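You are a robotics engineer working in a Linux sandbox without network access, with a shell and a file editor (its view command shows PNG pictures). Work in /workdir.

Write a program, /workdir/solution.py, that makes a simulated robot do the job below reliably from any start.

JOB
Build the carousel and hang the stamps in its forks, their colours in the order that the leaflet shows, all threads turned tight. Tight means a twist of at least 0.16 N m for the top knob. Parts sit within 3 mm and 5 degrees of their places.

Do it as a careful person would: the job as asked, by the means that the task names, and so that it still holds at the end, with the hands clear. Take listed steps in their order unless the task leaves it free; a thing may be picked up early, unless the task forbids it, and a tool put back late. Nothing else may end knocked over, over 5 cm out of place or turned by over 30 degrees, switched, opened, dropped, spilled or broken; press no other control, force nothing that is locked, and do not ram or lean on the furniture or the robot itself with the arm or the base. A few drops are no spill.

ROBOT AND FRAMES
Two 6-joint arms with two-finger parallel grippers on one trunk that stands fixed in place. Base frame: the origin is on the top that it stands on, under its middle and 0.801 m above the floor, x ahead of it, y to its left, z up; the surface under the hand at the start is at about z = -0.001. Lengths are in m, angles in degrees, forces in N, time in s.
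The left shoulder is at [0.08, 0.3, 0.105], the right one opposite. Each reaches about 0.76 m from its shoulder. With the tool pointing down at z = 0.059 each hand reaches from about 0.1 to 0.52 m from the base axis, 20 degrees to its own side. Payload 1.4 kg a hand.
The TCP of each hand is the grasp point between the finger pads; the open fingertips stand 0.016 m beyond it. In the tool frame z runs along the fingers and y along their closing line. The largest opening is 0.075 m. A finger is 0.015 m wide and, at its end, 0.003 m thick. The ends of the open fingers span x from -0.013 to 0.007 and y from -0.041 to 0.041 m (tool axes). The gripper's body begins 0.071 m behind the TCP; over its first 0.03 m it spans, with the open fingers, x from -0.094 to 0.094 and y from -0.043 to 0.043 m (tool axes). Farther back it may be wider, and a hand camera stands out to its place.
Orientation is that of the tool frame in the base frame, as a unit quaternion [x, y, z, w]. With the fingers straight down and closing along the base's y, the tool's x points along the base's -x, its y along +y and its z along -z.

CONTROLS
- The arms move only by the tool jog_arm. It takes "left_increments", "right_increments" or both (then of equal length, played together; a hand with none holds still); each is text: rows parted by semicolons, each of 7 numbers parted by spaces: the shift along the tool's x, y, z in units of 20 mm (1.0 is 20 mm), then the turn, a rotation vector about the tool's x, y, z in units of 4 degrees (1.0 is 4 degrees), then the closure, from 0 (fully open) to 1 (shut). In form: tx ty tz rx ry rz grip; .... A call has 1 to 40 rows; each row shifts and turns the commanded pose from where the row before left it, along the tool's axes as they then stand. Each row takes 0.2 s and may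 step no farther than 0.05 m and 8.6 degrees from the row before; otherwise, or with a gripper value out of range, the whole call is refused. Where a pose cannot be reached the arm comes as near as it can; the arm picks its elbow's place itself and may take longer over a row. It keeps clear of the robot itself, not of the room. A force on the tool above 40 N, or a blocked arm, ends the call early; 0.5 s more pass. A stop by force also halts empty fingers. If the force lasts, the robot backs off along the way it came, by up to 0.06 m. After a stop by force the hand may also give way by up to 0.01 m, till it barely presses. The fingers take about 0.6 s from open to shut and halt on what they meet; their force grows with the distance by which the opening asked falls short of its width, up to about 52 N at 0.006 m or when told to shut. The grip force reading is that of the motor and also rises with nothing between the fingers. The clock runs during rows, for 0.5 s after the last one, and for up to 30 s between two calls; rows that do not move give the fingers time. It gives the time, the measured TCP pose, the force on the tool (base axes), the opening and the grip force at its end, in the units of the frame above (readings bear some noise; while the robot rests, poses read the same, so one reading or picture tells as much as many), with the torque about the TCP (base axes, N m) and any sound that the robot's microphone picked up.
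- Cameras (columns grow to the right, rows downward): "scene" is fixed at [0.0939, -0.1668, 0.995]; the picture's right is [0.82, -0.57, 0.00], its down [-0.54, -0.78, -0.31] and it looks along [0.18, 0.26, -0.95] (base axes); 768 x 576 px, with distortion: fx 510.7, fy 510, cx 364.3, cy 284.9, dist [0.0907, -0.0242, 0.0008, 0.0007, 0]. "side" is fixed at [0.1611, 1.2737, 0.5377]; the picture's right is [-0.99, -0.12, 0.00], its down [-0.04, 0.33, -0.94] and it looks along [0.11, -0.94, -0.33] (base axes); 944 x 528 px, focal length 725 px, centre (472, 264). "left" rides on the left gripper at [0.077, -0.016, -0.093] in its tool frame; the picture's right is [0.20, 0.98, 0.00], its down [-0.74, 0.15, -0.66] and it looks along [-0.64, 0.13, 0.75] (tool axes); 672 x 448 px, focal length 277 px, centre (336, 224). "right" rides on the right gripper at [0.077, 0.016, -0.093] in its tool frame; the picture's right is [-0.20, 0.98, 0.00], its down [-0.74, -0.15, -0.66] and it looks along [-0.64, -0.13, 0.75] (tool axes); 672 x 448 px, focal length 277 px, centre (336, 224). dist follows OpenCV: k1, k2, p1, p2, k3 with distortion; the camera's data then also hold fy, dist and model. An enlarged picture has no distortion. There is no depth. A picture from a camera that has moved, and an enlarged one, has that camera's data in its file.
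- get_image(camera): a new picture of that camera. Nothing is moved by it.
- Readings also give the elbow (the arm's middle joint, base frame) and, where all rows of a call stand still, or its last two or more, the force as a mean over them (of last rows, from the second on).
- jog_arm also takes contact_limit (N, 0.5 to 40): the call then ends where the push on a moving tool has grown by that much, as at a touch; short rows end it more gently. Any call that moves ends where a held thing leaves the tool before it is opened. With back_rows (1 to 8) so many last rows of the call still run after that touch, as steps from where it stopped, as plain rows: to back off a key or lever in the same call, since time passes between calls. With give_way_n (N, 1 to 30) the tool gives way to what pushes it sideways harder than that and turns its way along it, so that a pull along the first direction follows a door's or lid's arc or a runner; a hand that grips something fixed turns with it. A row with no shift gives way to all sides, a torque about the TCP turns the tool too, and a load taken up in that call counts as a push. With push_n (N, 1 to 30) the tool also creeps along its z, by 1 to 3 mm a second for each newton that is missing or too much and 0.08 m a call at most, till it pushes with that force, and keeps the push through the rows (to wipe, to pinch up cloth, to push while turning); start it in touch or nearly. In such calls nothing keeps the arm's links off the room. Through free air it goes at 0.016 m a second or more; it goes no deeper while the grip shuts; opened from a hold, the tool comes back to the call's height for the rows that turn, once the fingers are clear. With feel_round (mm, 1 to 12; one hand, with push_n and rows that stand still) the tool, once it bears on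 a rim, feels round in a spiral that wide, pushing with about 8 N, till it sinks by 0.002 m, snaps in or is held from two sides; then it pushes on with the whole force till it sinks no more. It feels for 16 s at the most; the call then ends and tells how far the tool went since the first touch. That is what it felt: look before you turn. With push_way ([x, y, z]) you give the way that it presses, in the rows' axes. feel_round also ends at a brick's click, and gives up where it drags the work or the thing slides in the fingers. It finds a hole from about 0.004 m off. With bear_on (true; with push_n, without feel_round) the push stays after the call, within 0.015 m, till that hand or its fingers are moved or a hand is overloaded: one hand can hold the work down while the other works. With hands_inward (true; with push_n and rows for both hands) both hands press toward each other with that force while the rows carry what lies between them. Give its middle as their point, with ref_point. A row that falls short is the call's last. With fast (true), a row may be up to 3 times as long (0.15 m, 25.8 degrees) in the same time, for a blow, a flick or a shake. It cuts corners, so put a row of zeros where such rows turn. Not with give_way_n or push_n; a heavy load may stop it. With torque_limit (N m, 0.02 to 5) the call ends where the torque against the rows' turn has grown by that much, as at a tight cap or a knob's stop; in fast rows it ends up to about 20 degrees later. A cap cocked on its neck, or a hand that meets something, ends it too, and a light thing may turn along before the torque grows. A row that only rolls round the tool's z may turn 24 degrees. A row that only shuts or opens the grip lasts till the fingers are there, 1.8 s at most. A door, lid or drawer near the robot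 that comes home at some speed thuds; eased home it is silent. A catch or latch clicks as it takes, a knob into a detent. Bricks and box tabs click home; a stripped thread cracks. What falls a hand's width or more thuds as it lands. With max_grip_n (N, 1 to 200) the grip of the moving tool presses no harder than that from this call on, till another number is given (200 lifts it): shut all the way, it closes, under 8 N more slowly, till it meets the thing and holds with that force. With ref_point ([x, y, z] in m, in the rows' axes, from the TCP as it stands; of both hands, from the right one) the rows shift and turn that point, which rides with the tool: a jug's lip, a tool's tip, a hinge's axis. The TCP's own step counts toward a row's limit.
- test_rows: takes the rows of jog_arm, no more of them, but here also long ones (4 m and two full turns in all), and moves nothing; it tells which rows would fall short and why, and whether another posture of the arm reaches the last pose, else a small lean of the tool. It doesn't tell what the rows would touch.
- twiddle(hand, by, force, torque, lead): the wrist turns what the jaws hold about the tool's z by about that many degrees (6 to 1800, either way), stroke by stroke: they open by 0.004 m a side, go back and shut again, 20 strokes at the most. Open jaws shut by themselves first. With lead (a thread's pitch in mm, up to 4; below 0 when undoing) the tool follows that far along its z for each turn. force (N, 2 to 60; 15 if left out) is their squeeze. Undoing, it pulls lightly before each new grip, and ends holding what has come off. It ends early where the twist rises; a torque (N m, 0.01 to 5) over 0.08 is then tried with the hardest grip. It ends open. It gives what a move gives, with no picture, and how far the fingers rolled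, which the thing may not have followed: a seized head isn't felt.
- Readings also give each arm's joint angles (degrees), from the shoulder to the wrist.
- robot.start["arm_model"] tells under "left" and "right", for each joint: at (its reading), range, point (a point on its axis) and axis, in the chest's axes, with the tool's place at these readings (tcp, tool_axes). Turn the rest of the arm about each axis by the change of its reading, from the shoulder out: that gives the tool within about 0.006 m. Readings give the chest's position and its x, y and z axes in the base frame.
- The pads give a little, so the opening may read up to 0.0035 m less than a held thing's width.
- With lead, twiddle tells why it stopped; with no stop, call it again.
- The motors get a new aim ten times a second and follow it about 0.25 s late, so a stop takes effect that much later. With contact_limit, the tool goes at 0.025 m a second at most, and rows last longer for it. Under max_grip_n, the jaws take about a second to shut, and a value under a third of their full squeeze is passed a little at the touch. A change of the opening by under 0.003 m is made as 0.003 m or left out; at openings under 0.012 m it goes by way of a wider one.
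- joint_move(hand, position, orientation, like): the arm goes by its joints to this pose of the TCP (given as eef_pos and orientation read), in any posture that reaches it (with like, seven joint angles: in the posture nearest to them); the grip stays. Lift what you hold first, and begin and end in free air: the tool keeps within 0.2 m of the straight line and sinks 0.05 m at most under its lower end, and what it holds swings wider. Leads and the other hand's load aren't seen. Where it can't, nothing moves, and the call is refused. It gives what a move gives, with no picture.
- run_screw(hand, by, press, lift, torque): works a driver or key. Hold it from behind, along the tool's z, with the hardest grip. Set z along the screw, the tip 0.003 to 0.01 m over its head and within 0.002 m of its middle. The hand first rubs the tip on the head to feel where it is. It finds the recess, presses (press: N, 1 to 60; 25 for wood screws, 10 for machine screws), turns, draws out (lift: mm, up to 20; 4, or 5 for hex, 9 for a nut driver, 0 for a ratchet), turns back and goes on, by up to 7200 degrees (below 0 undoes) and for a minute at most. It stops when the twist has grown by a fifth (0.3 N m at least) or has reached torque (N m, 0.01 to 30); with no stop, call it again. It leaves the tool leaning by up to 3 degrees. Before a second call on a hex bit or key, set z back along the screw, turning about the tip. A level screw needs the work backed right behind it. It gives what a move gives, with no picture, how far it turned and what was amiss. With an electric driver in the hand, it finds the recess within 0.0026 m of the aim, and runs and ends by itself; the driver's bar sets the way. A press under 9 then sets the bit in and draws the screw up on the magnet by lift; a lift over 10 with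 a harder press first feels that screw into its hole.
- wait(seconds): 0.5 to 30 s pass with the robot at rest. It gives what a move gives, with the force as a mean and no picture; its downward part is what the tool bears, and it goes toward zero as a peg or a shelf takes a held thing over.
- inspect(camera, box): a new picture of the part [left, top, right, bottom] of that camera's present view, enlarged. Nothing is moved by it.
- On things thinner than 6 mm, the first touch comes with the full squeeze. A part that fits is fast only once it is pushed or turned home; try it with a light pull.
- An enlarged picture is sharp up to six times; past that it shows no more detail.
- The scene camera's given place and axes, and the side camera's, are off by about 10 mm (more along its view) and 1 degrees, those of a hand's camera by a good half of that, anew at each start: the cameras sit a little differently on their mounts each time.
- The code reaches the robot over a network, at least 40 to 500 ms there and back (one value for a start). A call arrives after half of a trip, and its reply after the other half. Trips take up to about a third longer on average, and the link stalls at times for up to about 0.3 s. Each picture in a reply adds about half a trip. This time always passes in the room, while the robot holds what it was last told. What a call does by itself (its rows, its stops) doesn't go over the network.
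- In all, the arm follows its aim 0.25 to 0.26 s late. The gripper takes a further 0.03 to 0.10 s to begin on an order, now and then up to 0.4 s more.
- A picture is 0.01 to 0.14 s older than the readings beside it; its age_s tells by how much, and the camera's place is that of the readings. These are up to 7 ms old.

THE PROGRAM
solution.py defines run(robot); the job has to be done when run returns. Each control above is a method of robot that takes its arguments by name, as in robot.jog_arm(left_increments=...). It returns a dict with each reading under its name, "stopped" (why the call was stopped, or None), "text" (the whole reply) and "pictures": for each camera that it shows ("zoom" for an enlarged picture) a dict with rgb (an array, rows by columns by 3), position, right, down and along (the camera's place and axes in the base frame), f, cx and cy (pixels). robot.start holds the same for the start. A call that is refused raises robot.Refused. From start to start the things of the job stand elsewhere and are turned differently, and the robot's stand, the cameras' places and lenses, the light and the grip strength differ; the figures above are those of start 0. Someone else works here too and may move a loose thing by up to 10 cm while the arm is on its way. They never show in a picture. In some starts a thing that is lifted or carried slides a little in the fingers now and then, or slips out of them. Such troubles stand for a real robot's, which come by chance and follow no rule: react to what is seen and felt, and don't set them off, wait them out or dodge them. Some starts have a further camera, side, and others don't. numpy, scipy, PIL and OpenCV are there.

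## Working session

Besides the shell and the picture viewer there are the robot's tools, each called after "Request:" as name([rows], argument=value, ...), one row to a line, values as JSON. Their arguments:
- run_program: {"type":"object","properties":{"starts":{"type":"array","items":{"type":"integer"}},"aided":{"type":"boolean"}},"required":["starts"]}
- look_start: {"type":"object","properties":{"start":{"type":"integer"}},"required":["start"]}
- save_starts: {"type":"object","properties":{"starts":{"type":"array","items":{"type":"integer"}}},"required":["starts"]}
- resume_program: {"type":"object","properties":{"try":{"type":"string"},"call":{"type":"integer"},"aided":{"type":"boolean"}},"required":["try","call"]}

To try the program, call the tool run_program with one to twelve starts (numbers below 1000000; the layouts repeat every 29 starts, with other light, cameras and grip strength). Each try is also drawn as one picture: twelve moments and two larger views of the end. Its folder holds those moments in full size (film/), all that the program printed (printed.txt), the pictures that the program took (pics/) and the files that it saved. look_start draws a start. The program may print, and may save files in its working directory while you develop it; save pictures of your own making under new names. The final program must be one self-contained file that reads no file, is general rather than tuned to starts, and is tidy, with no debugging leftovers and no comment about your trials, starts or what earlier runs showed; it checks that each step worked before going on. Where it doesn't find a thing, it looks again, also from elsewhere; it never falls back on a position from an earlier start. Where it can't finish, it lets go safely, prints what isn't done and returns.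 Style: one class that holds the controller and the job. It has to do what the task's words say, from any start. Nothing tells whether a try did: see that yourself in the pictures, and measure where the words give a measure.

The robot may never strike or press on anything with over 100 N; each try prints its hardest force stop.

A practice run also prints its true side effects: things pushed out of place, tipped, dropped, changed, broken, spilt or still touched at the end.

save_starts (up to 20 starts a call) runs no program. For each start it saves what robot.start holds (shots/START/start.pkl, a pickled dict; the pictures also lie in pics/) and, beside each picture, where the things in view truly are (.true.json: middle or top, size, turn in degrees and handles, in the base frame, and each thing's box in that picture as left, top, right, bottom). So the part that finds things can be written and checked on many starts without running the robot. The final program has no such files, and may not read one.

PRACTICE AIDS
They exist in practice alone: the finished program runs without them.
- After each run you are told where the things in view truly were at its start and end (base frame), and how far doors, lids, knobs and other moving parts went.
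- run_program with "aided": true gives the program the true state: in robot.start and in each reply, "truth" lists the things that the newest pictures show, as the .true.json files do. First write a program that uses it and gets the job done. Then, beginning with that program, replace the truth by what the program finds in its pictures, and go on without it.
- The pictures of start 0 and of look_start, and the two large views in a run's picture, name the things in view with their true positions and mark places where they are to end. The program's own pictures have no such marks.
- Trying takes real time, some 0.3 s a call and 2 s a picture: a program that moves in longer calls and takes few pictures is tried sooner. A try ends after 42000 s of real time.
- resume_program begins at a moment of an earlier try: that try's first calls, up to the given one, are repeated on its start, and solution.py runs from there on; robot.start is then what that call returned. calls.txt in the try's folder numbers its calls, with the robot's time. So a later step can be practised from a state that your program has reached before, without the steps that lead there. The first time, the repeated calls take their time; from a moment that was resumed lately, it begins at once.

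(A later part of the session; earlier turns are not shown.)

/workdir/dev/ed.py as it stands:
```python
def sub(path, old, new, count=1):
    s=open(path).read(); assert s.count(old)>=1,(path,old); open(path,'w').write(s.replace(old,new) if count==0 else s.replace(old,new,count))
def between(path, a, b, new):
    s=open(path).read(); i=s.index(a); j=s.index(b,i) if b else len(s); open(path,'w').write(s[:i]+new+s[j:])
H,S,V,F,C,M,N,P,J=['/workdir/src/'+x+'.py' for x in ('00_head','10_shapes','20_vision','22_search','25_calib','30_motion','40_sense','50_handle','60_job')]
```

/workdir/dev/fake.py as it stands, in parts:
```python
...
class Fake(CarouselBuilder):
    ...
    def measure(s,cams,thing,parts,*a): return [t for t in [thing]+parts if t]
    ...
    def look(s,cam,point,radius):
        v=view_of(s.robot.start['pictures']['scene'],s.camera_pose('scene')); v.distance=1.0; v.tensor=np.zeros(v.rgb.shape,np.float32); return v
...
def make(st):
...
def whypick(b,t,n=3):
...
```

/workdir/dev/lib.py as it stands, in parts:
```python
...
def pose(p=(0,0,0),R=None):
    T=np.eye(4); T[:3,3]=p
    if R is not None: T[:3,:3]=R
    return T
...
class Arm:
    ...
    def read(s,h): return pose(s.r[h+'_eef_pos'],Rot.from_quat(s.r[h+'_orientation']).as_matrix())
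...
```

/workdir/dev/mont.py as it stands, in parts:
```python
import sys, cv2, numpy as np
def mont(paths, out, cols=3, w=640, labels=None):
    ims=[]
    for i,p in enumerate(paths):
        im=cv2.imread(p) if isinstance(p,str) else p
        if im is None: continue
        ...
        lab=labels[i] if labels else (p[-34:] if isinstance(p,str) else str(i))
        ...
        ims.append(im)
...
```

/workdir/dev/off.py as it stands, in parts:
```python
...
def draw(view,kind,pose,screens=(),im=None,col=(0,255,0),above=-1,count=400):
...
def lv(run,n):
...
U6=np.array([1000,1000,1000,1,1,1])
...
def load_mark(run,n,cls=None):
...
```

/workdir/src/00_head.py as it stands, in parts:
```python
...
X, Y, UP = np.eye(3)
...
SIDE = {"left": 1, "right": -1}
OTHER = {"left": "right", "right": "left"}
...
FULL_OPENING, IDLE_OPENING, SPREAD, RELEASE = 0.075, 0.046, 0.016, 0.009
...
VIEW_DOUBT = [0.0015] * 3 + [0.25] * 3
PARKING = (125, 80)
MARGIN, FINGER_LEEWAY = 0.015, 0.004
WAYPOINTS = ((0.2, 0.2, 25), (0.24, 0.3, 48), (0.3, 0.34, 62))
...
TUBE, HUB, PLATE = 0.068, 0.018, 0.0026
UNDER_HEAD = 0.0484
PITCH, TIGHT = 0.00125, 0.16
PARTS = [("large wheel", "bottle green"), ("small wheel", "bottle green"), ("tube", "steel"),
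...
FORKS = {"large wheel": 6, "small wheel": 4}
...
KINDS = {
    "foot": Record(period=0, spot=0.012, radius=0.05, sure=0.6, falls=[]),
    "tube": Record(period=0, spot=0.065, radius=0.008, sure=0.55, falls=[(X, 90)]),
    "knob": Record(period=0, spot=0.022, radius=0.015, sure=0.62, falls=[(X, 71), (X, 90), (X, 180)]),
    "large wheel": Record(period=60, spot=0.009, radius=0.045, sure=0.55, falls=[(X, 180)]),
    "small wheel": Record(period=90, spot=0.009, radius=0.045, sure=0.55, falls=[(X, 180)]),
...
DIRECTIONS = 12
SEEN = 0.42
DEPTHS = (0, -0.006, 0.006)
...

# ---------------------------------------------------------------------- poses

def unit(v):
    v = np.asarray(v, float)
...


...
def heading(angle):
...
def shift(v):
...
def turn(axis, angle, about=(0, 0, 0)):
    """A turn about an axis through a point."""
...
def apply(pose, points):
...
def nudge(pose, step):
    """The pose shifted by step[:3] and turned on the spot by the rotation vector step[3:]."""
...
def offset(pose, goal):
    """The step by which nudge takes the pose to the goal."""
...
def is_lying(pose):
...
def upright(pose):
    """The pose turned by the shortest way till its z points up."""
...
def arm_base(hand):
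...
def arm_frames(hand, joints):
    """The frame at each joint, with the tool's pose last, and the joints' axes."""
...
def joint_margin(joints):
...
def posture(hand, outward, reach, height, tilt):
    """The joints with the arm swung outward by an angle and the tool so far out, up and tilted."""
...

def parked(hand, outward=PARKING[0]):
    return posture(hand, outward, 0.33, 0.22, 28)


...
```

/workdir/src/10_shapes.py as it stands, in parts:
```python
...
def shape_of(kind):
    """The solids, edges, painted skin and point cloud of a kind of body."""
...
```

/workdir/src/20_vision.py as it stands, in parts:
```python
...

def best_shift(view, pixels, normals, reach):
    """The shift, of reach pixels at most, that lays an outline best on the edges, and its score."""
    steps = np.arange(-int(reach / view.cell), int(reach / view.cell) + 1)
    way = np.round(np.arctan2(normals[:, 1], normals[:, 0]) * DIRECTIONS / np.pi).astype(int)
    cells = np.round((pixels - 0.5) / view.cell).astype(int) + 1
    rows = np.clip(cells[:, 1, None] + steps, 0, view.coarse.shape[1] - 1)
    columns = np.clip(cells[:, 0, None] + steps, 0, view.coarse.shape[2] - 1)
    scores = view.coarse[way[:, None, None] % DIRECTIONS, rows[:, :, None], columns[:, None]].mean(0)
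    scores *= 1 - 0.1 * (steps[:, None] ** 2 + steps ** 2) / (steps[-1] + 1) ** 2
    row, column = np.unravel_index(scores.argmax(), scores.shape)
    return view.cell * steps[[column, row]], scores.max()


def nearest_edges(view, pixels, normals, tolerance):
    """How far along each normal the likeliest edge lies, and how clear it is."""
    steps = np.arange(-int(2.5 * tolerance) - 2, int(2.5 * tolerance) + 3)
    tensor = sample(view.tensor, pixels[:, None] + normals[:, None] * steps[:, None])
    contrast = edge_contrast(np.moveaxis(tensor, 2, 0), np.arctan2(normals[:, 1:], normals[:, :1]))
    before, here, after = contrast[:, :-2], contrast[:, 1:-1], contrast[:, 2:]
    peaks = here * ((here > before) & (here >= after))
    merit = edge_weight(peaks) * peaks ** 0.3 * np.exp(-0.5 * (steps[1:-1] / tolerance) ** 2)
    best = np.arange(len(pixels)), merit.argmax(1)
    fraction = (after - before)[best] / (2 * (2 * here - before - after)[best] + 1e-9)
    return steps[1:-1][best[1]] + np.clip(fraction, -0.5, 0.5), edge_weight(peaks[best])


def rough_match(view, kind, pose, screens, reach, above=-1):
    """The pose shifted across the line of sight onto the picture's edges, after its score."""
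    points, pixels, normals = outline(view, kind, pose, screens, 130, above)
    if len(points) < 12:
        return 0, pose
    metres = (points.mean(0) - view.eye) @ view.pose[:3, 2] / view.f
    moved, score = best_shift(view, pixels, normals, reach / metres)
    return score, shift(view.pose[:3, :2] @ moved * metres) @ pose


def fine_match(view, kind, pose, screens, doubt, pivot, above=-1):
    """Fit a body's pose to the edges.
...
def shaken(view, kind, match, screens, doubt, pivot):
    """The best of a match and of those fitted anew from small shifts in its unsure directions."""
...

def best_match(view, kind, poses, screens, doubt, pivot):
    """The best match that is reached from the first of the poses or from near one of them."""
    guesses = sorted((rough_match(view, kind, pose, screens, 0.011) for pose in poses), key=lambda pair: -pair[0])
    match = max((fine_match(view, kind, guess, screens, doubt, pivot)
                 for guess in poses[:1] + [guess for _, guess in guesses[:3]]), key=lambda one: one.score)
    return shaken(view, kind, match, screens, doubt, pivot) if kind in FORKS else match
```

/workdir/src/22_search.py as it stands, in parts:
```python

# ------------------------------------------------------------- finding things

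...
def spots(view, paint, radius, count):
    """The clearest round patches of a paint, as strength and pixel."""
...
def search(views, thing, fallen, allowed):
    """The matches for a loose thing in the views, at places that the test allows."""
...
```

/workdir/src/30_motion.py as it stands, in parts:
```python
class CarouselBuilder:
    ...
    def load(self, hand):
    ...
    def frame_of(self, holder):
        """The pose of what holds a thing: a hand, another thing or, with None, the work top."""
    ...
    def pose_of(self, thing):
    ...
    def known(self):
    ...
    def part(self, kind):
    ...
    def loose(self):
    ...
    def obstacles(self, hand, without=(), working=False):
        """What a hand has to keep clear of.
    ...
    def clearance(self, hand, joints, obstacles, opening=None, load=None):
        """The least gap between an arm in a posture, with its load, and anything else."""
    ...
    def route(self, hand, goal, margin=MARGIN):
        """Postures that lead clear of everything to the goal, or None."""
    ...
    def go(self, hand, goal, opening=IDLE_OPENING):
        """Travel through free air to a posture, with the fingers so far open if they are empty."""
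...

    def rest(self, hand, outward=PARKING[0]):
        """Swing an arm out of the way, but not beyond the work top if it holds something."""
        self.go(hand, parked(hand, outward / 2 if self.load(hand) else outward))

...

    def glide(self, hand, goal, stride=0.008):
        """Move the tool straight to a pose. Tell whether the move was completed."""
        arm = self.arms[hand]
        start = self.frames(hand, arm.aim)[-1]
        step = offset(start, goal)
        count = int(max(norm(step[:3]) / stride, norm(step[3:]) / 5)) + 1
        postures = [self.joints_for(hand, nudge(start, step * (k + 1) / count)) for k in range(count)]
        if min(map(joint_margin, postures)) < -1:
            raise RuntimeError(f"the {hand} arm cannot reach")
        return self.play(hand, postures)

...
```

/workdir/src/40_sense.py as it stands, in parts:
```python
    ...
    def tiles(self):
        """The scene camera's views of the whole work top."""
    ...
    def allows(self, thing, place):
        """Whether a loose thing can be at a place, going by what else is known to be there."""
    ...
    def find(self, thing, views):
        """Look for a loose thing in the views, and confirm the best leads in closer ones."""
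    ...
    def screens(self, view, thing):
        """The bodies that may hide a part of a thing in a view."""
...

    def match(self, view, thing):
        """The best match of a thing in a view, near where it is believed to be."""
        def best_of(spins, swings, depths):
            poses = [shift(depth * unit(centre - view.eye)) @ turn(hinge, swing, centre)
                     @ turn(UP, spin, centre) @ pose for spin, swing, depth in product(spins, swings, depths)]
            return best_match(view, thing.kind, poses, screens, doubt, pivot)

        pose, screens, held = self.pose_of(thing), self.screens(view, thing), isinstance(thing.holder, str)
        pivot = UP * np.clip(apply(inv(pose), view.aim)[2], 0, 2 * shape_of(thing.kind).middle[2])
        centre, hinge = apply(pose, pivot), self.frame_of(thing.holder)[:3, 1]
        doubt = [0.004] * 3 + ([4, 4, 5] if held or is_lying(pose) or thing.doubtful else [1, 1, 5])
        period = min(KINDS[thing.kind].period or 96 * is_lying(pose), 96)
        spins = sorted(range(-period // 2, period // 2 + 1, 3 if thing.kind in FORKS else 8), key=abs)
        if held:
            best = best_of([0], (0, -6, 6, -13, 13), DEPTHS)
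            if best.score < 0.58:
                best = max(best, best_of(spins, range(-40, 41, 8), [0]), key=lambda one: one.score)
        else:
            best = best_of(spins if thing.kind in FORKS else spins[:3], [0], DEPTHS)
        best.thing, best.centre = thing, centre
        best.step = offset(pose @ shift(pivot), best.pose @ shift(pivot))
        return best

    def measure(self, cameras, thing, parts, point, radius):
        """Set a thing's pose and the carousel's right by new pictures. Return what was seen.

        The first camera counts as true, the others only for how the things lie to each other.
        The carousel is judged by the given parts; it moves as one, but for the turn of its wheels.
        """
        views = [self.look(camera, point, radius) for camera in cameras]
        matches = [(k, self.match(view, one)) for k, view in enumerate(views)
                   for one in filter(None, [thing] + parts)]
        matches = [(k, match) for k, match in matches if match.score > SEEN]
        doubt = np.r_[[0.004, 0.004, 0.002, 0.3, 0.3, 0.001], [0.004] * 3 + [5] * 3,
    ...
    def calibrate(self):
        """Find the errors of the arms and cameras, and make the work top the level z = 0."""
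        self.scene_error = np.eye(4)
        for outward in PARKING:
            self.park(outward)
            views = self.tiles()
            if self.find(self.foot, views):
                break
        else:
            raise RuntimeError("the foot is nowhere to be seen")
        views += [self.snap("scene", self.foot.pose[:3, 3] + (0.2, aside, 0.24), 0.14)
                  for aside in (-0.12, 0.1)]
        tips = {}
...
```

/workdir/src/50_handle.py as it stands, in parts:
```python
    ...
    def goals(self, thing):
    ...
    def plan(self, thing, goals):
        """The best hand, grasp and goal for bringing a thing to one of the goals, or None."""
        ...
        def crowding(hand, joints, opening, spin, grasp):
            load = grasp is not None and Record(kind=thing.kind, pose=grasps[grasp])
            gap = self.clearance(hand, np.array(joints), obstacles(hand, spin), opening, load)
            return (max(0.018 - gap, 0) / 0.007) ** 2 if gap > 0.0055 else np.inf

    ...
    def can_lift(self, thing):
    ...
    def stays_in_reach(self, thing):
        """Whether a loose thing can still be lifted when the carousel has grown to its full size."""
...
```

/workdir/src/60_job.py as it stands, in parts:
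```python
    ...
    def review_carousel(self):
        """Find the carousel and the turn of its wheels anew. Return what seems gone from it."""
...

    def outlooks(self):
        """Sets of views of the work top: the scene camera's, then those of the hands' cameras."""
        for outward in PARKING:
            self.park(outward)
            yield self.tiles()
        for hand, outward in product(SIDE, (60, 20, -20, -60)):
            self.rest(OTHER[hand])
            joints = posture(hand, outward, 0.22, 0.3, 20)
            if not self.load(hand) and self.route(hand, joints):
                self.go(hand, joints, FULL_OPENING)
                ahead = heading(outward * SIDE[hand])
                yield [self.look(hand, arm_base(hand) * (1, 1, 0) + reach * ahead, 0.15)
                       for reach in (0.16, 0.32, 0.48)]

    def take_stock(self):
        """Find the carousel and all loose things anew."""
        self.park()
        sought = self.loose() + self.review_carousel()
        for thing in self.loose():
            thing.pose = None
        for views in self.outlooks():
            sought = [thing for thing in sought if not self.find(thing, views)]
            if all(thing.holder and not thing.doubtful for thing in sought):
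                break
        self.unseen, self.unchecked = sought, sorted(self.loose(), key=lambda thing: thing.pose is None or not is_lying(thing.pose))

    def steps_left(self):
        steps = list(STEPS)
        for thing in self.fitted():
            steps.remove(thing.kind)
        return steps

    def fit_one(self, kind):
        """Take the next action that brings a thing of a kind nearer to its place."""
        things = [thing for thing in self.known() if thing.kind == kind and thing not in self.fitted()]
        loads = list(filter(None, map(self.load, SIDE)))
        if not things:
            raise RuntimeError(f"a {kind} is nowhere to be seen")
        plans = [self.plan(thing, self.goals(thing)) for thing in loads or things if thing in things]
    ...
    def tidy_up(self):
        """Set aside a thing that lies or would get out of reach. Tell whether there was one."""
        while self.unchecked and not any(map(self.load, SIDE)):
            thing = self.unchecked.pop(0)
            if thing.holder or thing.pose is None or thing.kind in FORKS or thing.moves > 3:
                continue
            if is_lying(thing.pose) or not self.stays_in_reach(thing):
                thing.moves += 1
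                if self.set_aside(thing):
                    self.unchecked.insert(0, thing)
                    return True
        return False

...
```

View /tmp/m.png

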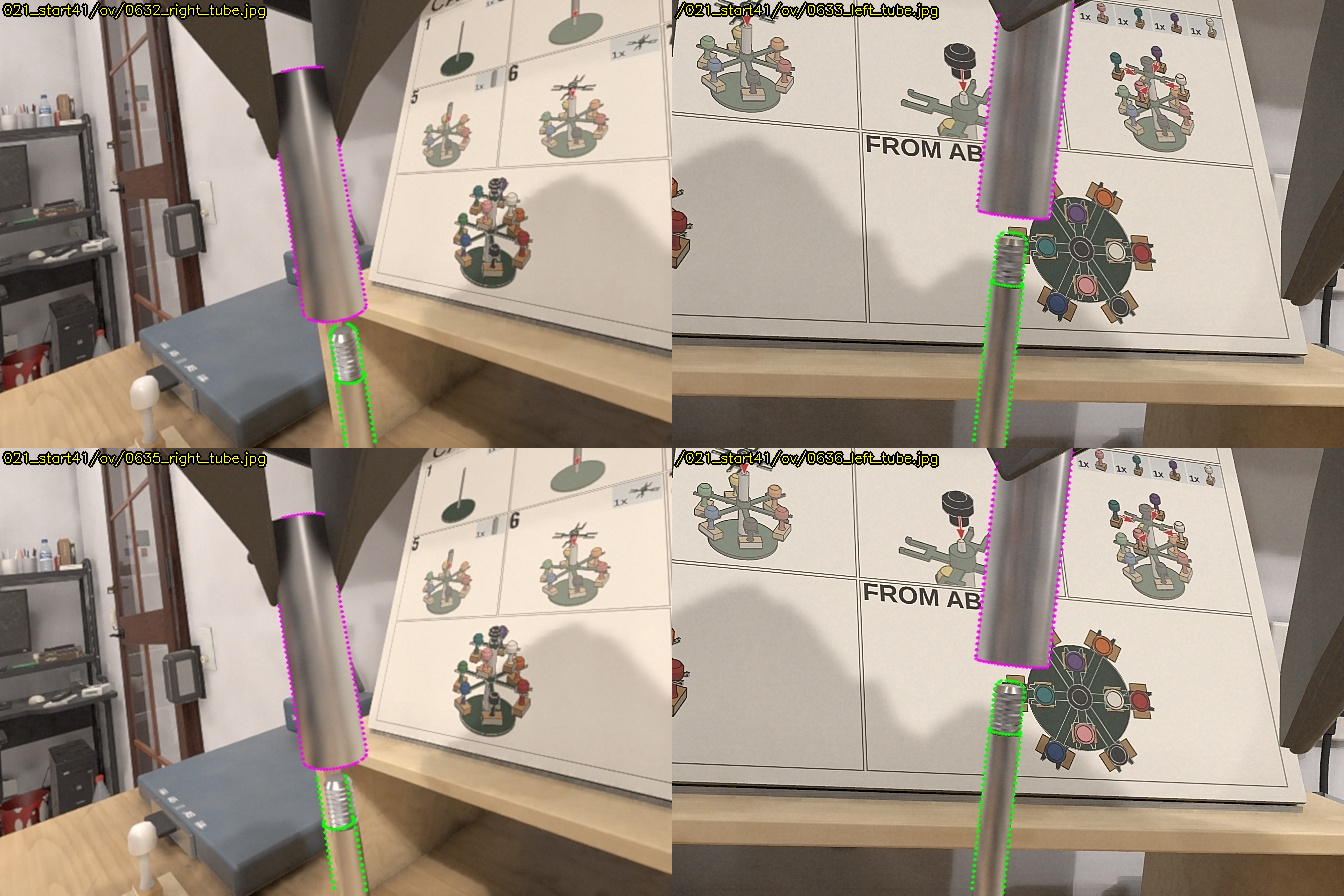

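```bash
cd /workdir && dev/L 021_start41 | grep find | head -30; cat > /tmp/t.py <<'E'
exec(open('/workdir/dev/off.py').read())
run='021_start41'
ns=[int(os.path.basename(f)[:4]) for f in sorted(glob.glob(f'runs/{run}/views/*.pkl'))]
print([(n,lv(run,n).aim.round(2).tolist(),round(lv(run,n).radius,2)) for n in ns if n<18 or 665<n<690])
E
python3 /tmp/t.py
```

```text
[16 t14 c1] find foot False False
[30 t26 c2] find foot False False
[44 t38 c2] find foot False False
[58 t50 c3] find foot False False
[72 t62 c4] find foot True (array([349.29, 76.09, 111.32]), 1)
[189 t215 c21] find red stamp True (array([369.77, 330.89, 35.69]), 1)
[190 t215 c21] find orange stamp True (array([417.34, 374.51, 36.78]), 0)
[191 t215 c22] find yellow stamp True (array([379.45, 469.72, 35.18]), 0)
[192 t215 c22] find green stamp True (array([294.63, 468.91, 33.71]), 0)
[193 t215 c22] find blue stamp True (array([272.29, 323.91, 35.89]), 1)
[194 t215 c23] find black stamp True (array([330.13, 243.7 , 33.81]), 0)
[195 t215 c23] find white stamp True (array([425.79, 442.71, 40.1]), 1)
[196 t215 c23] find purple stamp True (array([282.23, 394.33, 37.1]), 1)
[197 t215 c24] find teal stamp True (array([421.22, 203.01, 34.95]), 1)
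[198 t215 c24] find pink stamp True (array([349.33, 383.68, 37.72]), 0)
[199 t215 c24] find large wheel True (array([308.57, -90.44, 13.57]), 0)
[200 t215 c25] find small wheel True (array([312.22, -277.17, 13.32]), 0)
[201 t215 c25] find tube True (array([210.25, -227.5 , 38.48]), 0)
[202 t215 c26] find tube True (array([193.44, 150.31, 33.32]), 0)
[203 t215 c26] find knob True (array([143.82, -91.47, 14.28]), 0)
[667 t888 c80] find white stamp True (array([425.98, 442.97, 39.85]), 1)
[668 t888 c80] find purple stamp True (array([283. , 395.7 , 35.53]), 0)
[669 t888 c81] find teal stamp True (array([420.22, 202.09, 36.25]), 0)
[670 t888 c81] find pink stamp True (array([350.3 , 385.22, 35.91]), 0)
[670 t888 c81] find small wheel False False
[671 t888 c82] find knob True (array([144.07, -91.18, 13.44]), 0)
[684 t907 c83] find small wheel False False
[720 t930 c87] find white stamp True (array([425.93, 442.87, 39.94]), 1)
[721 t930 c87] find purple stamp True (array([282.98, 395.65, 35.6]), 0)
[722 t930 c87] find teal stamp True (array([421.02, 202.84, 35.22]), 0)
[(7, [0.11, -0.2, 0.03], 0.22), (8, [0.11, 0.06, 0.03], 0.22), (9, [0.11, 0.32, 0.03], 0.22), (10, [0.11, 0.58, 0.03], 0.22), (11, [0.38, -0.46, 0.03], 0.22), (12, [0.38, -0.2, 0.03], 0.22), (13, [0.38, 0.06, 0.03], 0.22), (14, [0.38, 0.32, 0.03], 0.22), (15, [0.38, 0.58, 0.03], 0.22), (16, [0.35, 0.08, 0.11], np.float64(0.16)), (666, [0.38, 0.58, 0.03], 0.22), (667, [0.43, 0.44, 0.04], np.float64(0.08)), (668, [0.28, 0.39, 0.04], np.float64(0.08)), (669, [0.42, 0.2, 0.04], np.float64(0.08)), (670, [0.35, 0.38, 0.04], np.float64(0.08)), (671, [0.14, -0.09, 0.02], np.float64(0.06)), (676, [0.11, -0.2, 0.03], 0.22), (677, [0.11, 0.06, 0.03], 0.22), (678, [0.11, 0.32, 0.03], 0.22), (679, [0.11, 0.58, 0.03], 0.22),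 (680, [0.38, -0.46, 0.03], 0.22), (681, [0.38, -0.2, 0.03], 0.22), (682, [0.38, 0.06, 0.03], 0.22), (683, [0.38, 0.32, 0.03], 0.22), (684, [0.38, 0.58, 0.03], 0.22)]
```

```bash
cd /workdir && cat > /tmp/t.py <<'E'
exec(open('/workdir/dev/off.py').read())
run='021_start41'
ims=[]
for n,k in ((16,'foot'),(72,'foot'),(681,'small wheel'),(200,'small wheel')):
    v=lv(run,n); t=Record(kind=k,paint='bottle green')
    ms=search([v],t,False,lambda p:True); print(n,[(round(m.score,2),(m.pose[:3,3]*1000).round().tolist()) for m in ms], [(round(float(s),2),p.tolist()) for s,p in spots(v,'bottle green',KINDS[k].radius,15)])
    im=(255*(v.rgb[...,::-1]/255.)**0.75).astype('u1').copy()
    if ms: im=draw(v,k,max(ms,key=lambda m:m.score).pose)
    ims.append(im)
cv2.imwrite('/tmp/m.png',np.vstack([np.hstack(ims[:2]),np.hstack(ims[2:])]))
E
python3 /tmp/t.py
```

```text
16 [(np.float64(0.49), [355.0, 78.0, -1.0])] [(0.32, [406.5, 377.5])]
72 [(np.float64(0.54), [350.0, 74.0, 7.0])] [(0.3, [406.5, 406.5])]
681 [] [(0.07, [342.5, 432.5]), (0.05, [666.5, 558.5])]
200 [(np.float64(0.55), [312.0, -277.0, 4.0]), (np.float64(0.54), [312.0, -277.0, 5.0])] [(0.12, [380.5, 304.5])]
```

View /tmp/m.png

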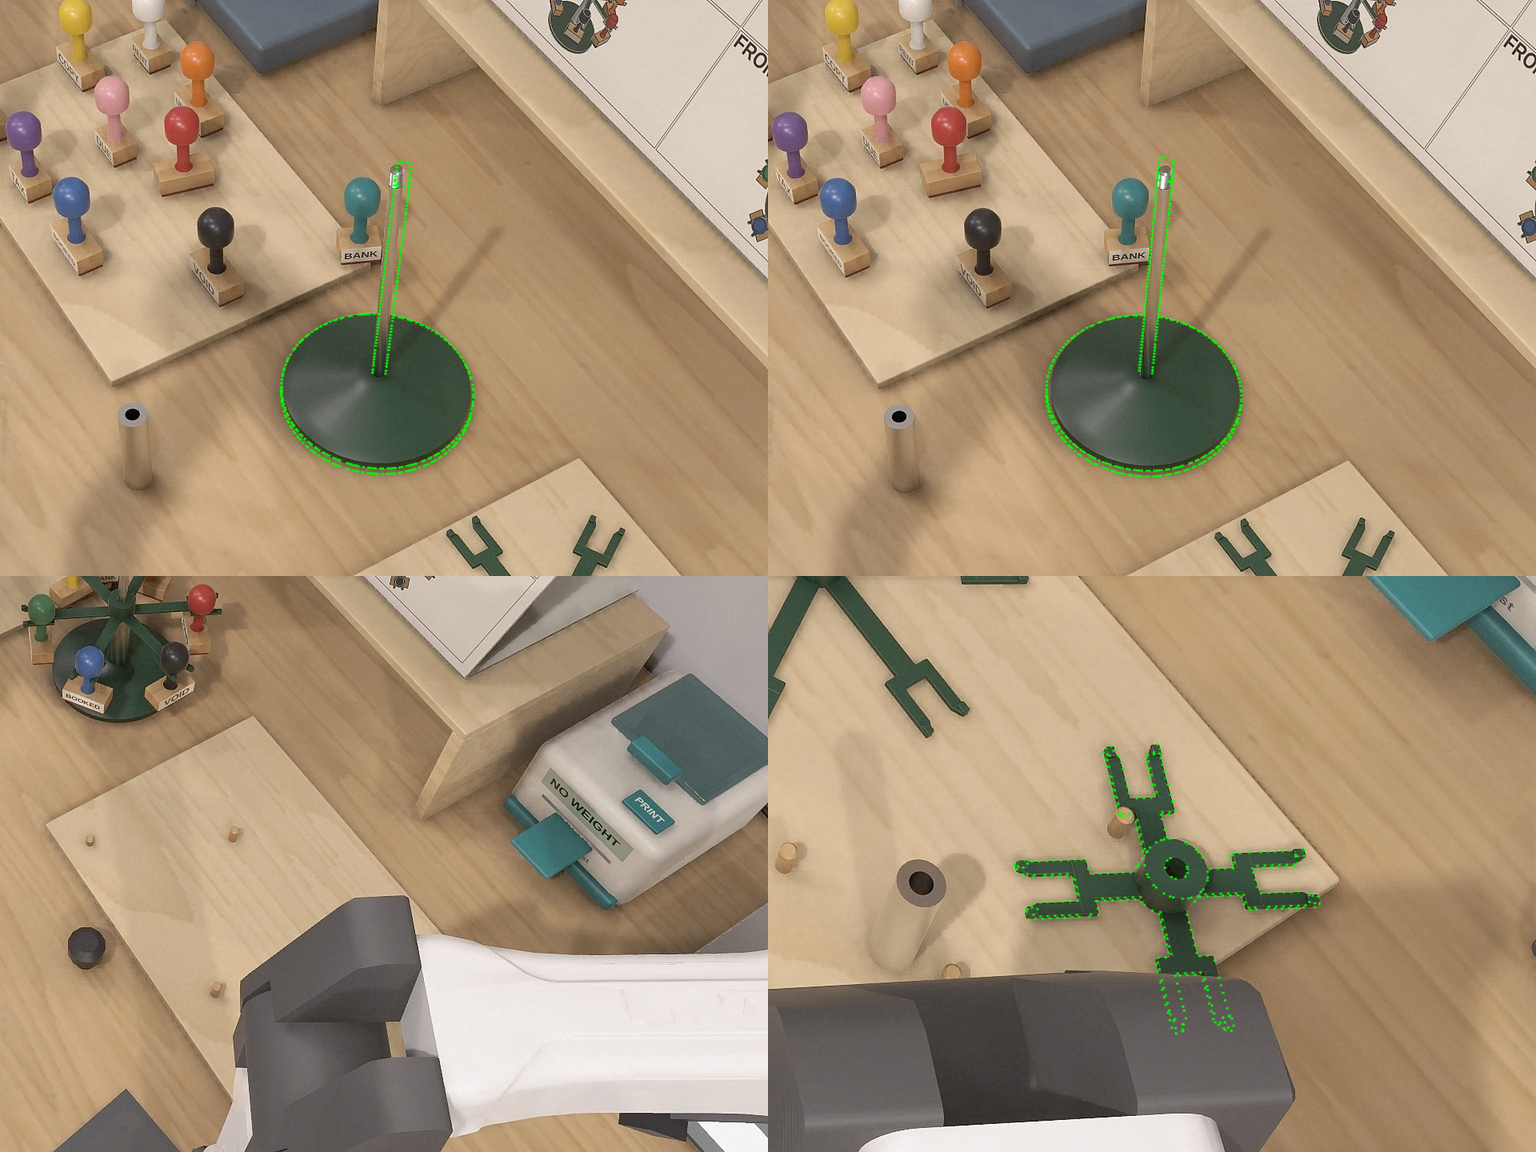

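```bash
cd /workdir && cp -r src dev/src_021 && cat dev/ed.py && cat > /tmp/t.py <<'E'
exec(open('/workdir/dev/off.py').read())
for a in ((125,.33,.22,28),(132,.43,.24,35),(132,.45,.22,30),(0,.22,.3,20),(0,.24,.2,5),(0,.26,.2,0),(0,.24,.24,15),(0,.2,.2,10)):
    j=posture('left',*a); F=arm_frames('left',j)[0]; print(a,j.round(),round(joint_margin(j)),F[2,:3,3].round(2))
for st in (0,1,3,4,5,6,7,8,9,10,11,12,13,14):
    s=pickle.load(open(f'shots/{st}/start.pkl','rb')); print(st,np.round(s['pictures']['scene']['position'],2),end='; ')
for r in glob.glob('runs/021*'):
    f=sorted(glob.glob(r+'/mark_*'))
    if f: print(r,np.round(pickle.load(open(f[0],'rb'))[1]['pictures']['scene']['position'],2))
E
python3 /tmp/t.py
```

```text
def sub(path, old, new, count=1):
    s=open(path).read(); assert s.count(old)>=1,(path,old); open(path,'w').write(s.replace(old,new) if count==0 else s.replace(old,new,count))
def between(path, a, b, new):
    s=open(path).read(); i=s.index(a); j=s.index(b,i) if b else len(s); open(path,'w').write(s[:i]+new+s[j:])
H,S,V,F,C,M,N,P,J=['/workdir/src/'+x+'.py' for x in ('00_head','10_shapes','20_vision','22_search','25_calib','30_motion','40_sense','50_handle','60_job')]
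(125, 0.33, 0.22, 28) [-125.   -0.   85.   68.   90.    0.] 20 [0.05 0.31 0.37]
(132, 0.43, 0.24, 35) [-132.   17.   62.   66.   90.    0.] 16 [-0.01  0.37  0.36]
(132, 0.45, 0.22, 30) [-132.   27.   50.   72.   90.    0.] 16 [-0.03  0.4   0.34]
(0, 0.22, 0.3, 20) [  0.  -5.  66. 100.  90.   0.] -12 [0.06 0.3  0.37]
(0, 0.24, 0.2, 5) [ 0.  0. 86. 88. 90.  0.] 0 [0.08 0.3  0.37]
(0, 0.26, 0.2, 0) [ 0.  9. 77. 94. 90.  0.] -6 [0.12 0.3  0.37]
(0, 0.24, 0.24, 15) [ 0. -5. 82. 89. 90.  0.] -1 [0.06 0.3  0.37]
(0, 0.2, 0.2, 10) [  0. -12.  97.  85.  90.   0.] 3 [0.02 0.3  0.36]
0 [ 0.09 -0.17  1.  ]; 1 [0.17 0.14 1.06]; 3 [ 0.09 -0.01  1.07]; 4 [0.02 0.12 1.03]; 5 [ 0.04 -0.15  1.05]; 6 [0.31 0.41 1.  ]; 7 [0.08 0.04 1.09]; 8 [ 0.25 -0.34  1.38]; 9 [-0.04 -0.02  1.04]; 10 [0.04 0.22 1.06]; 11 [-0.02  0.02  1.07]; 12 [ 0.27 -0.15  1.04]; 13 [0.11 0.   1.1 ]; 14 [-0.04 -0.09  1.04]; runs/021_start41 [-0.12 -0.35  0.87]
runs/021_start34 [-0.02 -0.15  1.04]
runs/021_start39 [0.1  0.05 1.07]
runs/021_start38 [0.09 0.41 1.  ]
```

```bash
cd /workdir && python3 - <<'E'
exec(open('dev/ed.py').read())
sub(H,'PARKING = (125, 80)','PARKING = ((132, 0.45, 0.22, 30), (80, 0.33, 0.22, 28))\nCARRYING = (62, 0.33, 0.22, 28)')
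sub(H,'''def parked(hand, outward=PARKING[0]):
    return posture(hand, outward, 0.33, 0.22, 28)''','''def parked(hand):
    return posture(hand, *PARKING[0])''')
sub(H,'radius=0.05, sure=0.6,','radius=0.05, sure=0.47,')
between(M,'    def rest(self','    def glide(self','''    def rest(self, hand, berth=PARKING[0]):
        """Swing an arm out of the way, but not beyond the work top if it holds something."""
        self.go(hand, posture(hand, *(CARRYING if self.load(hand) else berth)))

    def park(self, berth=PARKING[0]):
        for hand in SIDE:
            self.rest(hand, berth)

''')
sub(N,'''        for outward in PARKING:
            self.park(outward)''','''        for berth in PARKING:
            self.park(berth)''')
between(V,'def best_shift(','def nearest_edges(','''def best_shift(view, pixels, normals, parallax, reach):
    """The shift, of reach pixels at most, that lays an outline best on the edges, and its score."""
    steps = np.arange(-int(reach / view.cell), int(reach / view.cell) + 1)
    way = np.round(np.arctan2(normals[:, 1], normals[:, 0]) * DIRECTIONS / np.pi).astype(int)
    cells = np.round((pixels.T[..., None] - 0.5) / view.cell + np.outer(parallax, steps)).astype(int) + 1
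    rows = np.clip(cells[1], 0, view.coarse.shape[1] - 1)
    columns = np.clip(cells[0], 0, view.coarse.shape[2] - 1)
    scores = view.coarse[way[:, None, None] % DIRECTIONS, rows[:, :, None], columns[:, None]].mean(0)
    scores *= 1 - 0.1 * (steps[:, None] ** 2 + steps ** 2) / (steps[-1] + 1) ** 2
    row, column = np.unravel_index(scores.argmax(), scores.shape)
    return view.cell * steps[[column, row]], scores.max()


''')
sub(V,'''    metres = (points.mean(0) - view.eye) @ view.pose[:3, 2] / view.f
    moved, score = best_shift(view, pixels, normals, reach / metres)''','''    depths = (points - view.eye) @ view.pose[:3, 2]
    metres = depths.mean() / view.f
    moved, score = best_shift(view, pixels, normals, depths.mean() / depths, reach / metres)''')
sub(P,'if gap > 0.0055 else np.inf','if gap > (0.003 if held else 0.0055) else np.inf')
E
cat > /tmp/t.py <<'E'
exec(open('/workdir/dev/off.py').read())
import re
def at(run,mark,n):
    b=load_mark(run,mark); 
    for l in open(f'runs/{run}/replies.txt'):
        if int(l.split()[0])>n: break
        if 'left_eef_pos' in l: last=l
    for h in SIDE:
        for k in ('_eef_pos','_orientation','_width'): b.reply[h+k]=eval(re.search(h+k+r': (\[.*?\]|[\d.]+)',last)[1])
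    return b
run='021_start38'; b=at(run,373,390); v=lv(run,390); w=b.part('large wheel')
for i in range(6):
    p0=b.foot.pose.copy(); b.foot.pose=shift(np.random.default_rng(i).normal(0,0.003,3)*(i>0))@p0
    t0=time.time(); m=b.match(v,w); print(round(m.score,2),(m.step*U6).round(1),(m.pose[:3,3]*1000).round(1),round(time.time()-t0,2)); b.foot.pose=p0
E
sed -n '/^import re/,/return b$/p' /tmp/t.py >> dev/off.py; python3 /tmp/t.py; grep "^390" runs/021_start38/match.txt
```

```text
0.56 [ 9.9  0.4 -1.8  2.5  2.8 -0.2] [327.7 128.4  88.1] 0.72
0.33 [11.1 -0.6 -2.8 -0.5 -0.9 -0.6] [329.9 129.8  88.1] 0.47
0.53 [2.4 1.7 1.9 3.7 2.6 2.6] [320.7 128.   90.6] 0.47
0.38 [15.3  2.1 -7.   2.   0.8 -0.9] [339.2 122.4  84.2] 0.47
0.5 [ 2.8  1.4 -3.8  1.8  3.  -1.6] [318.6 128.8  91.1] 0.48
0.56 [8.9 4.8 0.1 2.8 2.8 0.8] [324.3 128.7  89.2] 0.48
390 right blue stamp 0.77 [-0.1 -0.1  0.1  0.2  0.   0.1]
390 right large wheel 0.45 [12.9  1.3 -2.9  2.2  1.5 -2.4]
```

```bash
cd /workdir && cat > /tmp/t.py <<'E'
exec(open('/workdir/dev/off.py').read())
run='021_start38'; b=at(run,373,390); v=lv(run,390); w=b.part('large wheel'); P=b.pose_of(w); print('belief tilt',offset(upright(P),P)[3:])
sc=b.screens(v,w); rng=np.random.default_rng(0); R=[]
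for i in range(150):
    g=nudge(upright(P),rng.normal(0,[.003,.003,.003,1.5,1.5,3])); s,g=rough_match(v,w.kind,g,sc,0.011)
    m=fine_match(v,w.kind,g,sc,[.004]*3+[2,2,5],0*UP); R.append((m.score,s,offset(upright(P),m.pose)*U6))
for r in sorted(R,key=lambda r:-r[0])[:8]: print('%.2f %.2f'%r[:2],r[2].round(1))
print(); 
for r in sorted(R,key=lambda r:-r[1])[:8]: print('%.2f %.2f'%r[:2],r[2].round(1))
E
python3 /tmp/t.py; cat runs/021*/match.txt | grep "wheel 0" | awk '{print $3, $5}' | python3 -c "
import sys,numpy as np
d={}
for l in sys.stdin:
    k,s=l.split(); d.setdefault(k,[]).append(float(s))
for k in d: print(k,len(d[k]),np.percentile(d[k],[0,2,5,10,25,50,90]))"
```

```text
belief tilt [-1.13 -1.71  0.  ]
0.63 0.63 [-0.   1.7  1.5  2.1  1.3  2.1]
0.63 0.70 [-0.1  1.6  1.5  2.1  1.2  2.1]
0.63 0.76 [-0.   1.7  1.5  2.1  1.3  2.1]
0.59 0.70 [-0.2  1.2  1.5  1.3  1.4  0.1]
0.59 0.75 [-0.   1.1  1.4  1.3  1.4  0.1]
0.56 0.69 [0.1 1.1 1.4 1.3 1.4 0.1]
0.56 0.67 [0.  1.5 1.6 2.1 1.  2.1]
0.54 0.71 [2.6 0.2 0.8 1.9 1.  1. ]

0.49 0.77 [2.4 2.4 0.6 1.2 1.4 0.3]
0.63 0.76 [-0.   1.7  1.5  2.1  1.3  2.1]
0.42 0.75 [ 2.3  0.5  1.4  1.9 -0.   1.4]
0.59 0.75 [-0.   1.1  1.4  1.3  1.4  0.1]
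0.48 0.74 [ 0.6  1.   1.2  0.5  1.7 -2. ]
0.48 0.74 [ 0.5  1.1  1.2  0.5  1.6 -1.8]
0.37 0.74 [ 5.3 -1.4  1.3  1.3  0.1  1.6]
0.41 0.74 [ 1.6  0.8  2.   1.7 -0.8  1.4]
large 170 [0.39   0.5442 0.63   0.65   0.6825 0.72   0.79  ]
small 72 [0.51   0.5584 0.601  0.65   0.66   0.745  0.78  ]
```

```bash
cd /workdir && python3 - <<'E'
exec(open('dev/ed.py').read())
between(V,'def best_match(','\n\n# ------' if '# ------------------------------------------------------------- finding' in open(V).read() else None,'''def best_match(view, kind, poses, screens, doubt, pivot):
    """The best match that is reached from the first of the poses or from near one of them."""
    def merit(match):
        return match.score - (norm(apply(match.pose, pivot) - apply(poses[0], pivot)) / 0.06) ** 2

    guesses = [rough_match(view, kind, pose, screens, 0.011) for pose in poses]
    starts = poses[:1] + [guess for _, guess in sorted(guesses, key=lambda pair: -pair[0])[:4]]
    match = max((fine_match(view, kind, start, screens, doubt, pivot) for start in starts), key=merit)
    return shaken(view, kind, match, screens, doubt, pivot) if kind in FORKS else match
''')
between(N,'    def match(self','    def measure(self','''    def match(self, view, thing):
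        """The best match of a thing in a view, near where it is believed to be.

        Where that is poor, a held thing may have swung in the fingers, and a wheel rocked on the rod.
        """
        def best_of(spins, swings, depths):
            poses = [shift(depth * unit(centre - view.eye)) @ turn(swing, norm(swing), centre)
                     @ turn(UP, spin, centre) @ pose for spin, swing, depth in product(spins, swings, depths)]
            return best_match(view, thing.kind, poses, screens, doubt, pivot)

        pose, screens, held = self.pose_of(thing), self.screens(view, thing), isinstance(thing.holder, str)
        pivot = UP * np.clip(apply(inv(pose), view.aim)[2], 0, 2 * shape_of(thing.kind).middle[2])
        centre, hinge = apply(pose, pivot), self.frame_of(thing.holder)[:3, 1]
        doubt = [0.004] * 3 + ([4, 4, 5] if held or is_lying(pose) or thing.doubtful else [1, 1, 5])
        period = min(KINDS[thing.kind].period or 96 * is_lying(pose), 96)
        spins = sorted(range(-period // 2, period // 2 + 1, 3 if thing.kind in FORKS else 8), key=abs)
        if held:
            stages = [([0], np.outer((0, -6, 6, -13, 13), hinge), DEPTHS),
                      (spins, np.outer(sorted(range(-40, 41, 8), key=abs), hinge), [0])]
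        elif thing.kind in FORKS:
            rocks = [0 * UP] + [ROCKING * heading(angle) for angle in range(0, 360, 60)]
            stages = [(spins, [0 * UP], DEPTHS), (spins[:7], rocks + offset(pose, upright(pose))[3:], [0])]
        else:
            stages = [(spins[:3], [0 * UP], DEPTHS)]
        best = Record(score=-1)
        for stage in stages:
            if best.score < CLEARLY_SEEN:
                best = max(best, best_of(*stage), key=lambda one: one.score)
        best.thing, best.centre = thing, centre
        best.step = offset(pose @ shift(pivot), best.pose @ shift(pivot))
        return best

''')
sub(H,'SEEN = 0.42','SEEN, CLEARLY_SEEN = 0.42, 0.62')
sub(H,'UNDER_HEAD = 0.0484','UNDER_HEAD = 0.0484\nROCKING = 2.2')
between(J,'    def outlooks(self','    def steps_left(self','''    def outlooks(self):
        """Sets of views of the work top: the scene camera's, then those of the hands' cameras."""
        for berth in PARKING:
            self.park(berth)
            yield self.tiles()
        for hand, outward in product(SIDE, (55, 20, -15, -50)):
            self.rest(OTHER[hand])
            postures = [posture(hand, outward, *shape) for shape in OUTLOOKS]
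            joints = next((joints for joints in postures if self.route(hand, joints)
                           and self.clearance(hand, joints, self.obstacles(hand)) > 0.03), None)
            if joints is not None and not self.load(hand):
                self.go(hand, joints, FULL_OPENING)
                yield [self.look(hand, arm_base(hand) * (1, 1, 0) + reach * heading(outward * SIDE[hand]), 0.15)
                       for reach in (0.2, 0.33, 0.48)]

    def take_stock(self):
        """Find the carousel and all loose things anew.

        A thing that is hidden counts as being where it was last seen, unless it was missed there.
        """
        self.park()
        before = {thing.number: thing.pose for thing in self.loose() if not thing.misses}
        sought = self.loose() + self.review_carousel()
        for thing in self.loose():
            thing.pose = None
        for views in self.outlooks():
            sought = [thing for thing in sought if not self.find(thing, views)]
            for thing in list(sought):
                pose = before.get(thing.number)
                if pose is not None and self.allows(thing, apply(pose, KINDS[thing.kind].spot * UP)):
                    thing.pose = pose
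                    sought.remove(thing)
            if all(thing.holder and not thing.doubtful for thing in sought):
                break
        self.unseen = sought
        self.unchecked = sorted(self.known(), key=lambda thing: not is_lying(thing.pose))

''')
sub(J,'if thing.holder or thing.pose is None or thing.kind in FORKS or thing.moves > 3:','if thing not in self.loose() or thing.kind in FORKS or thing.moves > 3:')
sub(H,'MARGIN, FINGER_LEEWAY','OUTLOOKS = ((0.2, 0.19, 14), (0.22, 0.28, 36))\nMARGIN, FINGER_LEEWAY')
E
cat > /tmp/t.py <<'E'
exec(open('/workdir/dev/off.py').read())
print([joint_margin(posture('left',0,*s)) for s in OUTLOOKS])
run='021_start38'; b=at(run,373,390); v=lv(run,390); w=b.part('large wheel')
for i in range(6):
    p0=b.foot.pose.copy(); b.foot.pose=shift(np.random.default_rng(i).normal(0,0.003,3)*(i>0))@p0
    t0=time.time(); m=b.match(v,w); print(round(m.score,2),(m.step*U6).round(1),(m.pose[:3,3]*1000).round(1),round(time.time()-t0,2)); b.foot.pose=p0
E
python3 /tmp/t.py; cat > /tmp/t2.py <<'E'
exec(open('/workdir/dev/fake.py').read())
b=make(7); t=[t for t in b.things if t.paint=='teal'][0]; whypick(b,t,4)
b=make(8); t=[t for t in b.things if t.name=='black stamp'][0]; whypick(b,t,4)
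b=make(11); t=b.part('knob'); whypick(b,t,4); print(b.can_lift(t), b.stays_in_reach(t), bool(b.plan(t,b.goals(t))))
E
python3 /tmp/t2.py
```

```text
[np.float64(8.208250663688716), np.float64(10.277633983955809)]
0.63 [-0.1  1.7  1.5  3.2  3.   2.1] [317.7 129.6  91.4] 1.23
0.62 [-1.  -0.8  0.5  3.1  3.   2. ] [317.8 129.6  91.4] 0.98
0.61 [-0.5  3.2  2.7  3.1  3.   2. ] [317.9 129.5  91.3] 0.99
0.56 [-6.2  9.3  0.2  3.3  3.   2.2] [317.7 129.6  91.4] 1.03
0.65 [ 1.9  2.2 -3.5  3.2  3.1  2. ] [317.7 129.6  91.4] 1.01
0.63 [2.5 5.6 2.2 3.2 3.  2. ] [317.9 129.5  91.3] 0.97
teal stamp [435. 296.   7.] axis 1 foot [280. 178.]
   left facing 1 tilt 40 margin 40 [34. 14. -1.] [  1.   6. 134.   3.  91.   3.] {'fix': (-1, 352, [-93.0, -30.0, -42.0]), 'floor': (10, 13, [87.0, -18.0, -104.0])}
   left facing -11 tilt 40 margin 41 [34. 11. -4.] [ -2.   6. 133.   4.  81.  -8.] {'things': (23, 13, [87.0, -18.0, -104.0]), 'fix': (-4, 188, [-93.0, 32.0, -43.0]), 'floor': (10, 13, [87.0, -18.0, -104.0])}
   left facing 13 tilt 40 margin 41 [34.  8. -7.] [  4.   6. 133.   4. 101.  15.] {'things': (15, 13, [87.0, -18.0, -104.0]), 'fix': (-7, 351, [-93.0, -32.0, -43.0]), 'floor': (10, 13, [87.0, -18.0, -104.0])}
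   left facing -23 tilt 40 margin 43 [31.  2. -9.] [ -5.   7. 131.   7.  72. -20.] {'things': (2, 13, [87.0, -18.0, -104.0]), 'fix': (-9, 188, [-93.0, 32.0, -43.0]), 'floor': (10, 13, [87.0, -18.0, -104.0])}
black stamp [401. 108.  68.] axis 0 foot [306. -26.]
   left facing 10 tilt 48 margin 51 [26. 25.  8.] [ 41.   5. 120.  20. 125.  39.] {'fix': (8, 147, [-51.0, 27.0, -28.0])}
   left facing 20 tilt 48 margin 40 [22. 22.  4.] [ 42.   9. 114.  30. 131.  52.] {'fix': (4, 316, [-50.0, -22.0, -27.0])}
   left facing 0 tilt 48 margin 50 [22. 14.  3.] [ 39.   1. 125.  13. 118.  28.] {'things': (9, 13, [87.0, -18.0, -104.0]), 'fix': (3, 147, [-51.0, 27.0, -28.0])}
   left facing 10 tilt 38 margin 40 [22. 16.  0.] [ 37.   9. 111.  33. 117.  40.] {'fix': (0, 316, [-50.0, -22.0, -27.0])}
   right facing 20 tilt 48 margin 51 [22. 22.  4.] [ 57.  30.  87.  21. 116.  26.] {'things': (22, 13, [87.0, 18.0, -104.0]), 'fix': (4, 316, [-50.0, -22.0, -27.0])}
   right facing 10 tilt 38 margin 24 [22. 16.  0.] [ 56.  40.  66.  46. 116.  39.] {'things': (16, 13, [87.0, 18.0, -104.0]), 'fix': (0, 316, [-50.0, -22.0, -27.0])}
   right facing -10 tilt 48 margin 9 [18.  9.  0.] [ 60.  46.  57.  56. 134.  62.] {'things': (4, 13, [87.0, 18.0, -104.0]), 'fix': (0, 47, [-38.0, 29.0, -19.0])}
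   right facing 30 tilt 48 margin 57 [18. 17.  0.] [ 55.  28.  92.  15. 108.  17.] {'fix': (0, 313, [-41.0, -30.0, -22.0])}
knob [118. 218.  18.] axis -162 foot [261. 130.]
   left facing -20 tilt 0 margin 11 [15.  7.  4.] [ 43. -29. 150.  57.  88.  26.] {'own': (-5, 43, [-6.0, 34.0, -77.0]), 'things': (16, 12, [0.0, 0.0, 0.0]), 'fix': (7, 229, [7.0, -28.0, -2.0])}
   left facing 0 tilt -14 margin 7 [15.  6.  1.] [ 29. -15. 146.  59.  82.  31.] {'own': (0, 43, [-6.0, 34.0, -77.0]), 'things': (1, 41, [-43.0, 34.0, -77.0]), 'fix': (14, 304, [7.0, -25.0, 13.0])}
   left facing -10 tilt 0 margin 10 [11.  1. -2.] [ 40. -30. 150.  57.  88.  33.] {'own': (-11, 43, [-6.0, 34.0, -77.0]), 'things': (11, 123, [-50.0, 39.0, -39.0]), 'fix': (12, 229, [7.0, -28.0, -2.0])}
   left facing -120 tilt -14 margin 7 [12.  4. -2.] [ 84. -19. 148.  59.  96. -33.] {'own': (-10, 28, [-6.0, -34.0, -77.0]), 'fix': (-2, 205, [-14.0, -27.0, 4.0])}
   right facing 50 tilt 30 margin 30 [31. 10.  2.] [ 84.  42.  72.  42. 103.  33.] {'arm': (4, 40, [-62.0, 34.0, -77.0]), 'fix': (2, 103, [7.0, 28.0, -2.0])}
   right facing 40 tilt 30 margin 23 [29. 10.  2.] [ 85.  45.  67.  48. 107.  43.] {'arm': (5, 42, [-25.0, 34.0, -77.0]), 'fix': (2, 103, [7.0, 28.0, -2.0])}
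   right facing 140 tilt 40 margin 23 [21. 14.  2.] [ 73.  45.  69.  47.  50. -58.] {'things': (19, 13, [87.0, 18.0, -104.0]), 'arm': (18, 285, [-93.0, -27.0, -42.0]), 'fix': (2, 160, [-5.0, 25.0, 13.0]), 'floor': (17, 13, [87.0, 18.0, -104.0])}
   right facing 60 tilt 30 margin 34 [33. 10.  1.] [83. 41. 75. 38. 98. 23.] {'arm': (2, 39, [-80.0, 34.0, -77.0]), 'fix': (1, 88, [-2.0, 27.0, 4.0])}
False False False
```

```bash
cd /workdir && python3 - <<'E'
import json,glob
for st in (0,7,8):
    names={}
    for f in glob.glob(f'shots/{st}/pics/*.true.json'):
        t=json.load(open(f))
        for x in (t if isinstance(t,list) else t.get('things',t)):
            if 'stamp' not in x['name']: names[x['name']]=(x.get('centre'),x.get('size'),x.get('yaw'))
    print(st,names)
E
python3 dev/mont.py /tmp/m.png 2 768 shots/7/pics/*scene.png shots/8/pics/*scene.png shots/7/pics/*left.png shots/11/pics/*scene.png
```

```text
0 {'carousel foot': ([0.381, 0.091, 0.102], [0.12, 0.12, 0.207], 78.0), 'spacer tube': ([0.229, -0.22, 0.041], [0.018, 0.018, 0.068], -63.0), 'large wheel': ([0.338, -0.091, 0.016], [0.176, 0.163, 0.018], -101.0), 'small wheel': ([0.337, -0.251, 0.016], [0.114, 0.114, 0.018], -101.0), 'top knob': ([0.231, 0.126, 0.015], [0.03, 0.03, 0.033], 153.0)}
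7 {'carousel foot': ([0.278, 0.178, 0.097], [0.12, 0.12, 0.207], -7.0), 'spacer tube': ([0.158, -0.199, 0.036], [0.018, 0.018, 0.068], -95.0), 'large wheel': ([0.31, -0.031, 0.011], [0.176, 0.163, 0.018], -8.0), 'small wheel': ([0.286, -0.208, 0.011], [0.114, 0.114, 0.018], -97.0), 'top knob': ([0.13, 0.189, 0.011], [0.03, 0.03, 0.033], 174.0)}
8 {'carousel foot': ([0.306, -0.026, 0.096], [0.12, 0.12, 0.207], -96.0), 'spacer tube': ([0.213, -0.394, 0.035], [0.018, 0.018, 0.068], 122.0), 'large wheel': ([0.319, -0.211, 0.01], [0.176, 0.163, 0.018], -94.0), 'small wheel': ([0.364, -0.394, 0.01], [0.114, 0.114, 0.018], -14.0), 'top knob': ([0.197, -0.162, 0.017], [0.03, 0.03, 0.033], 30.0)}
```

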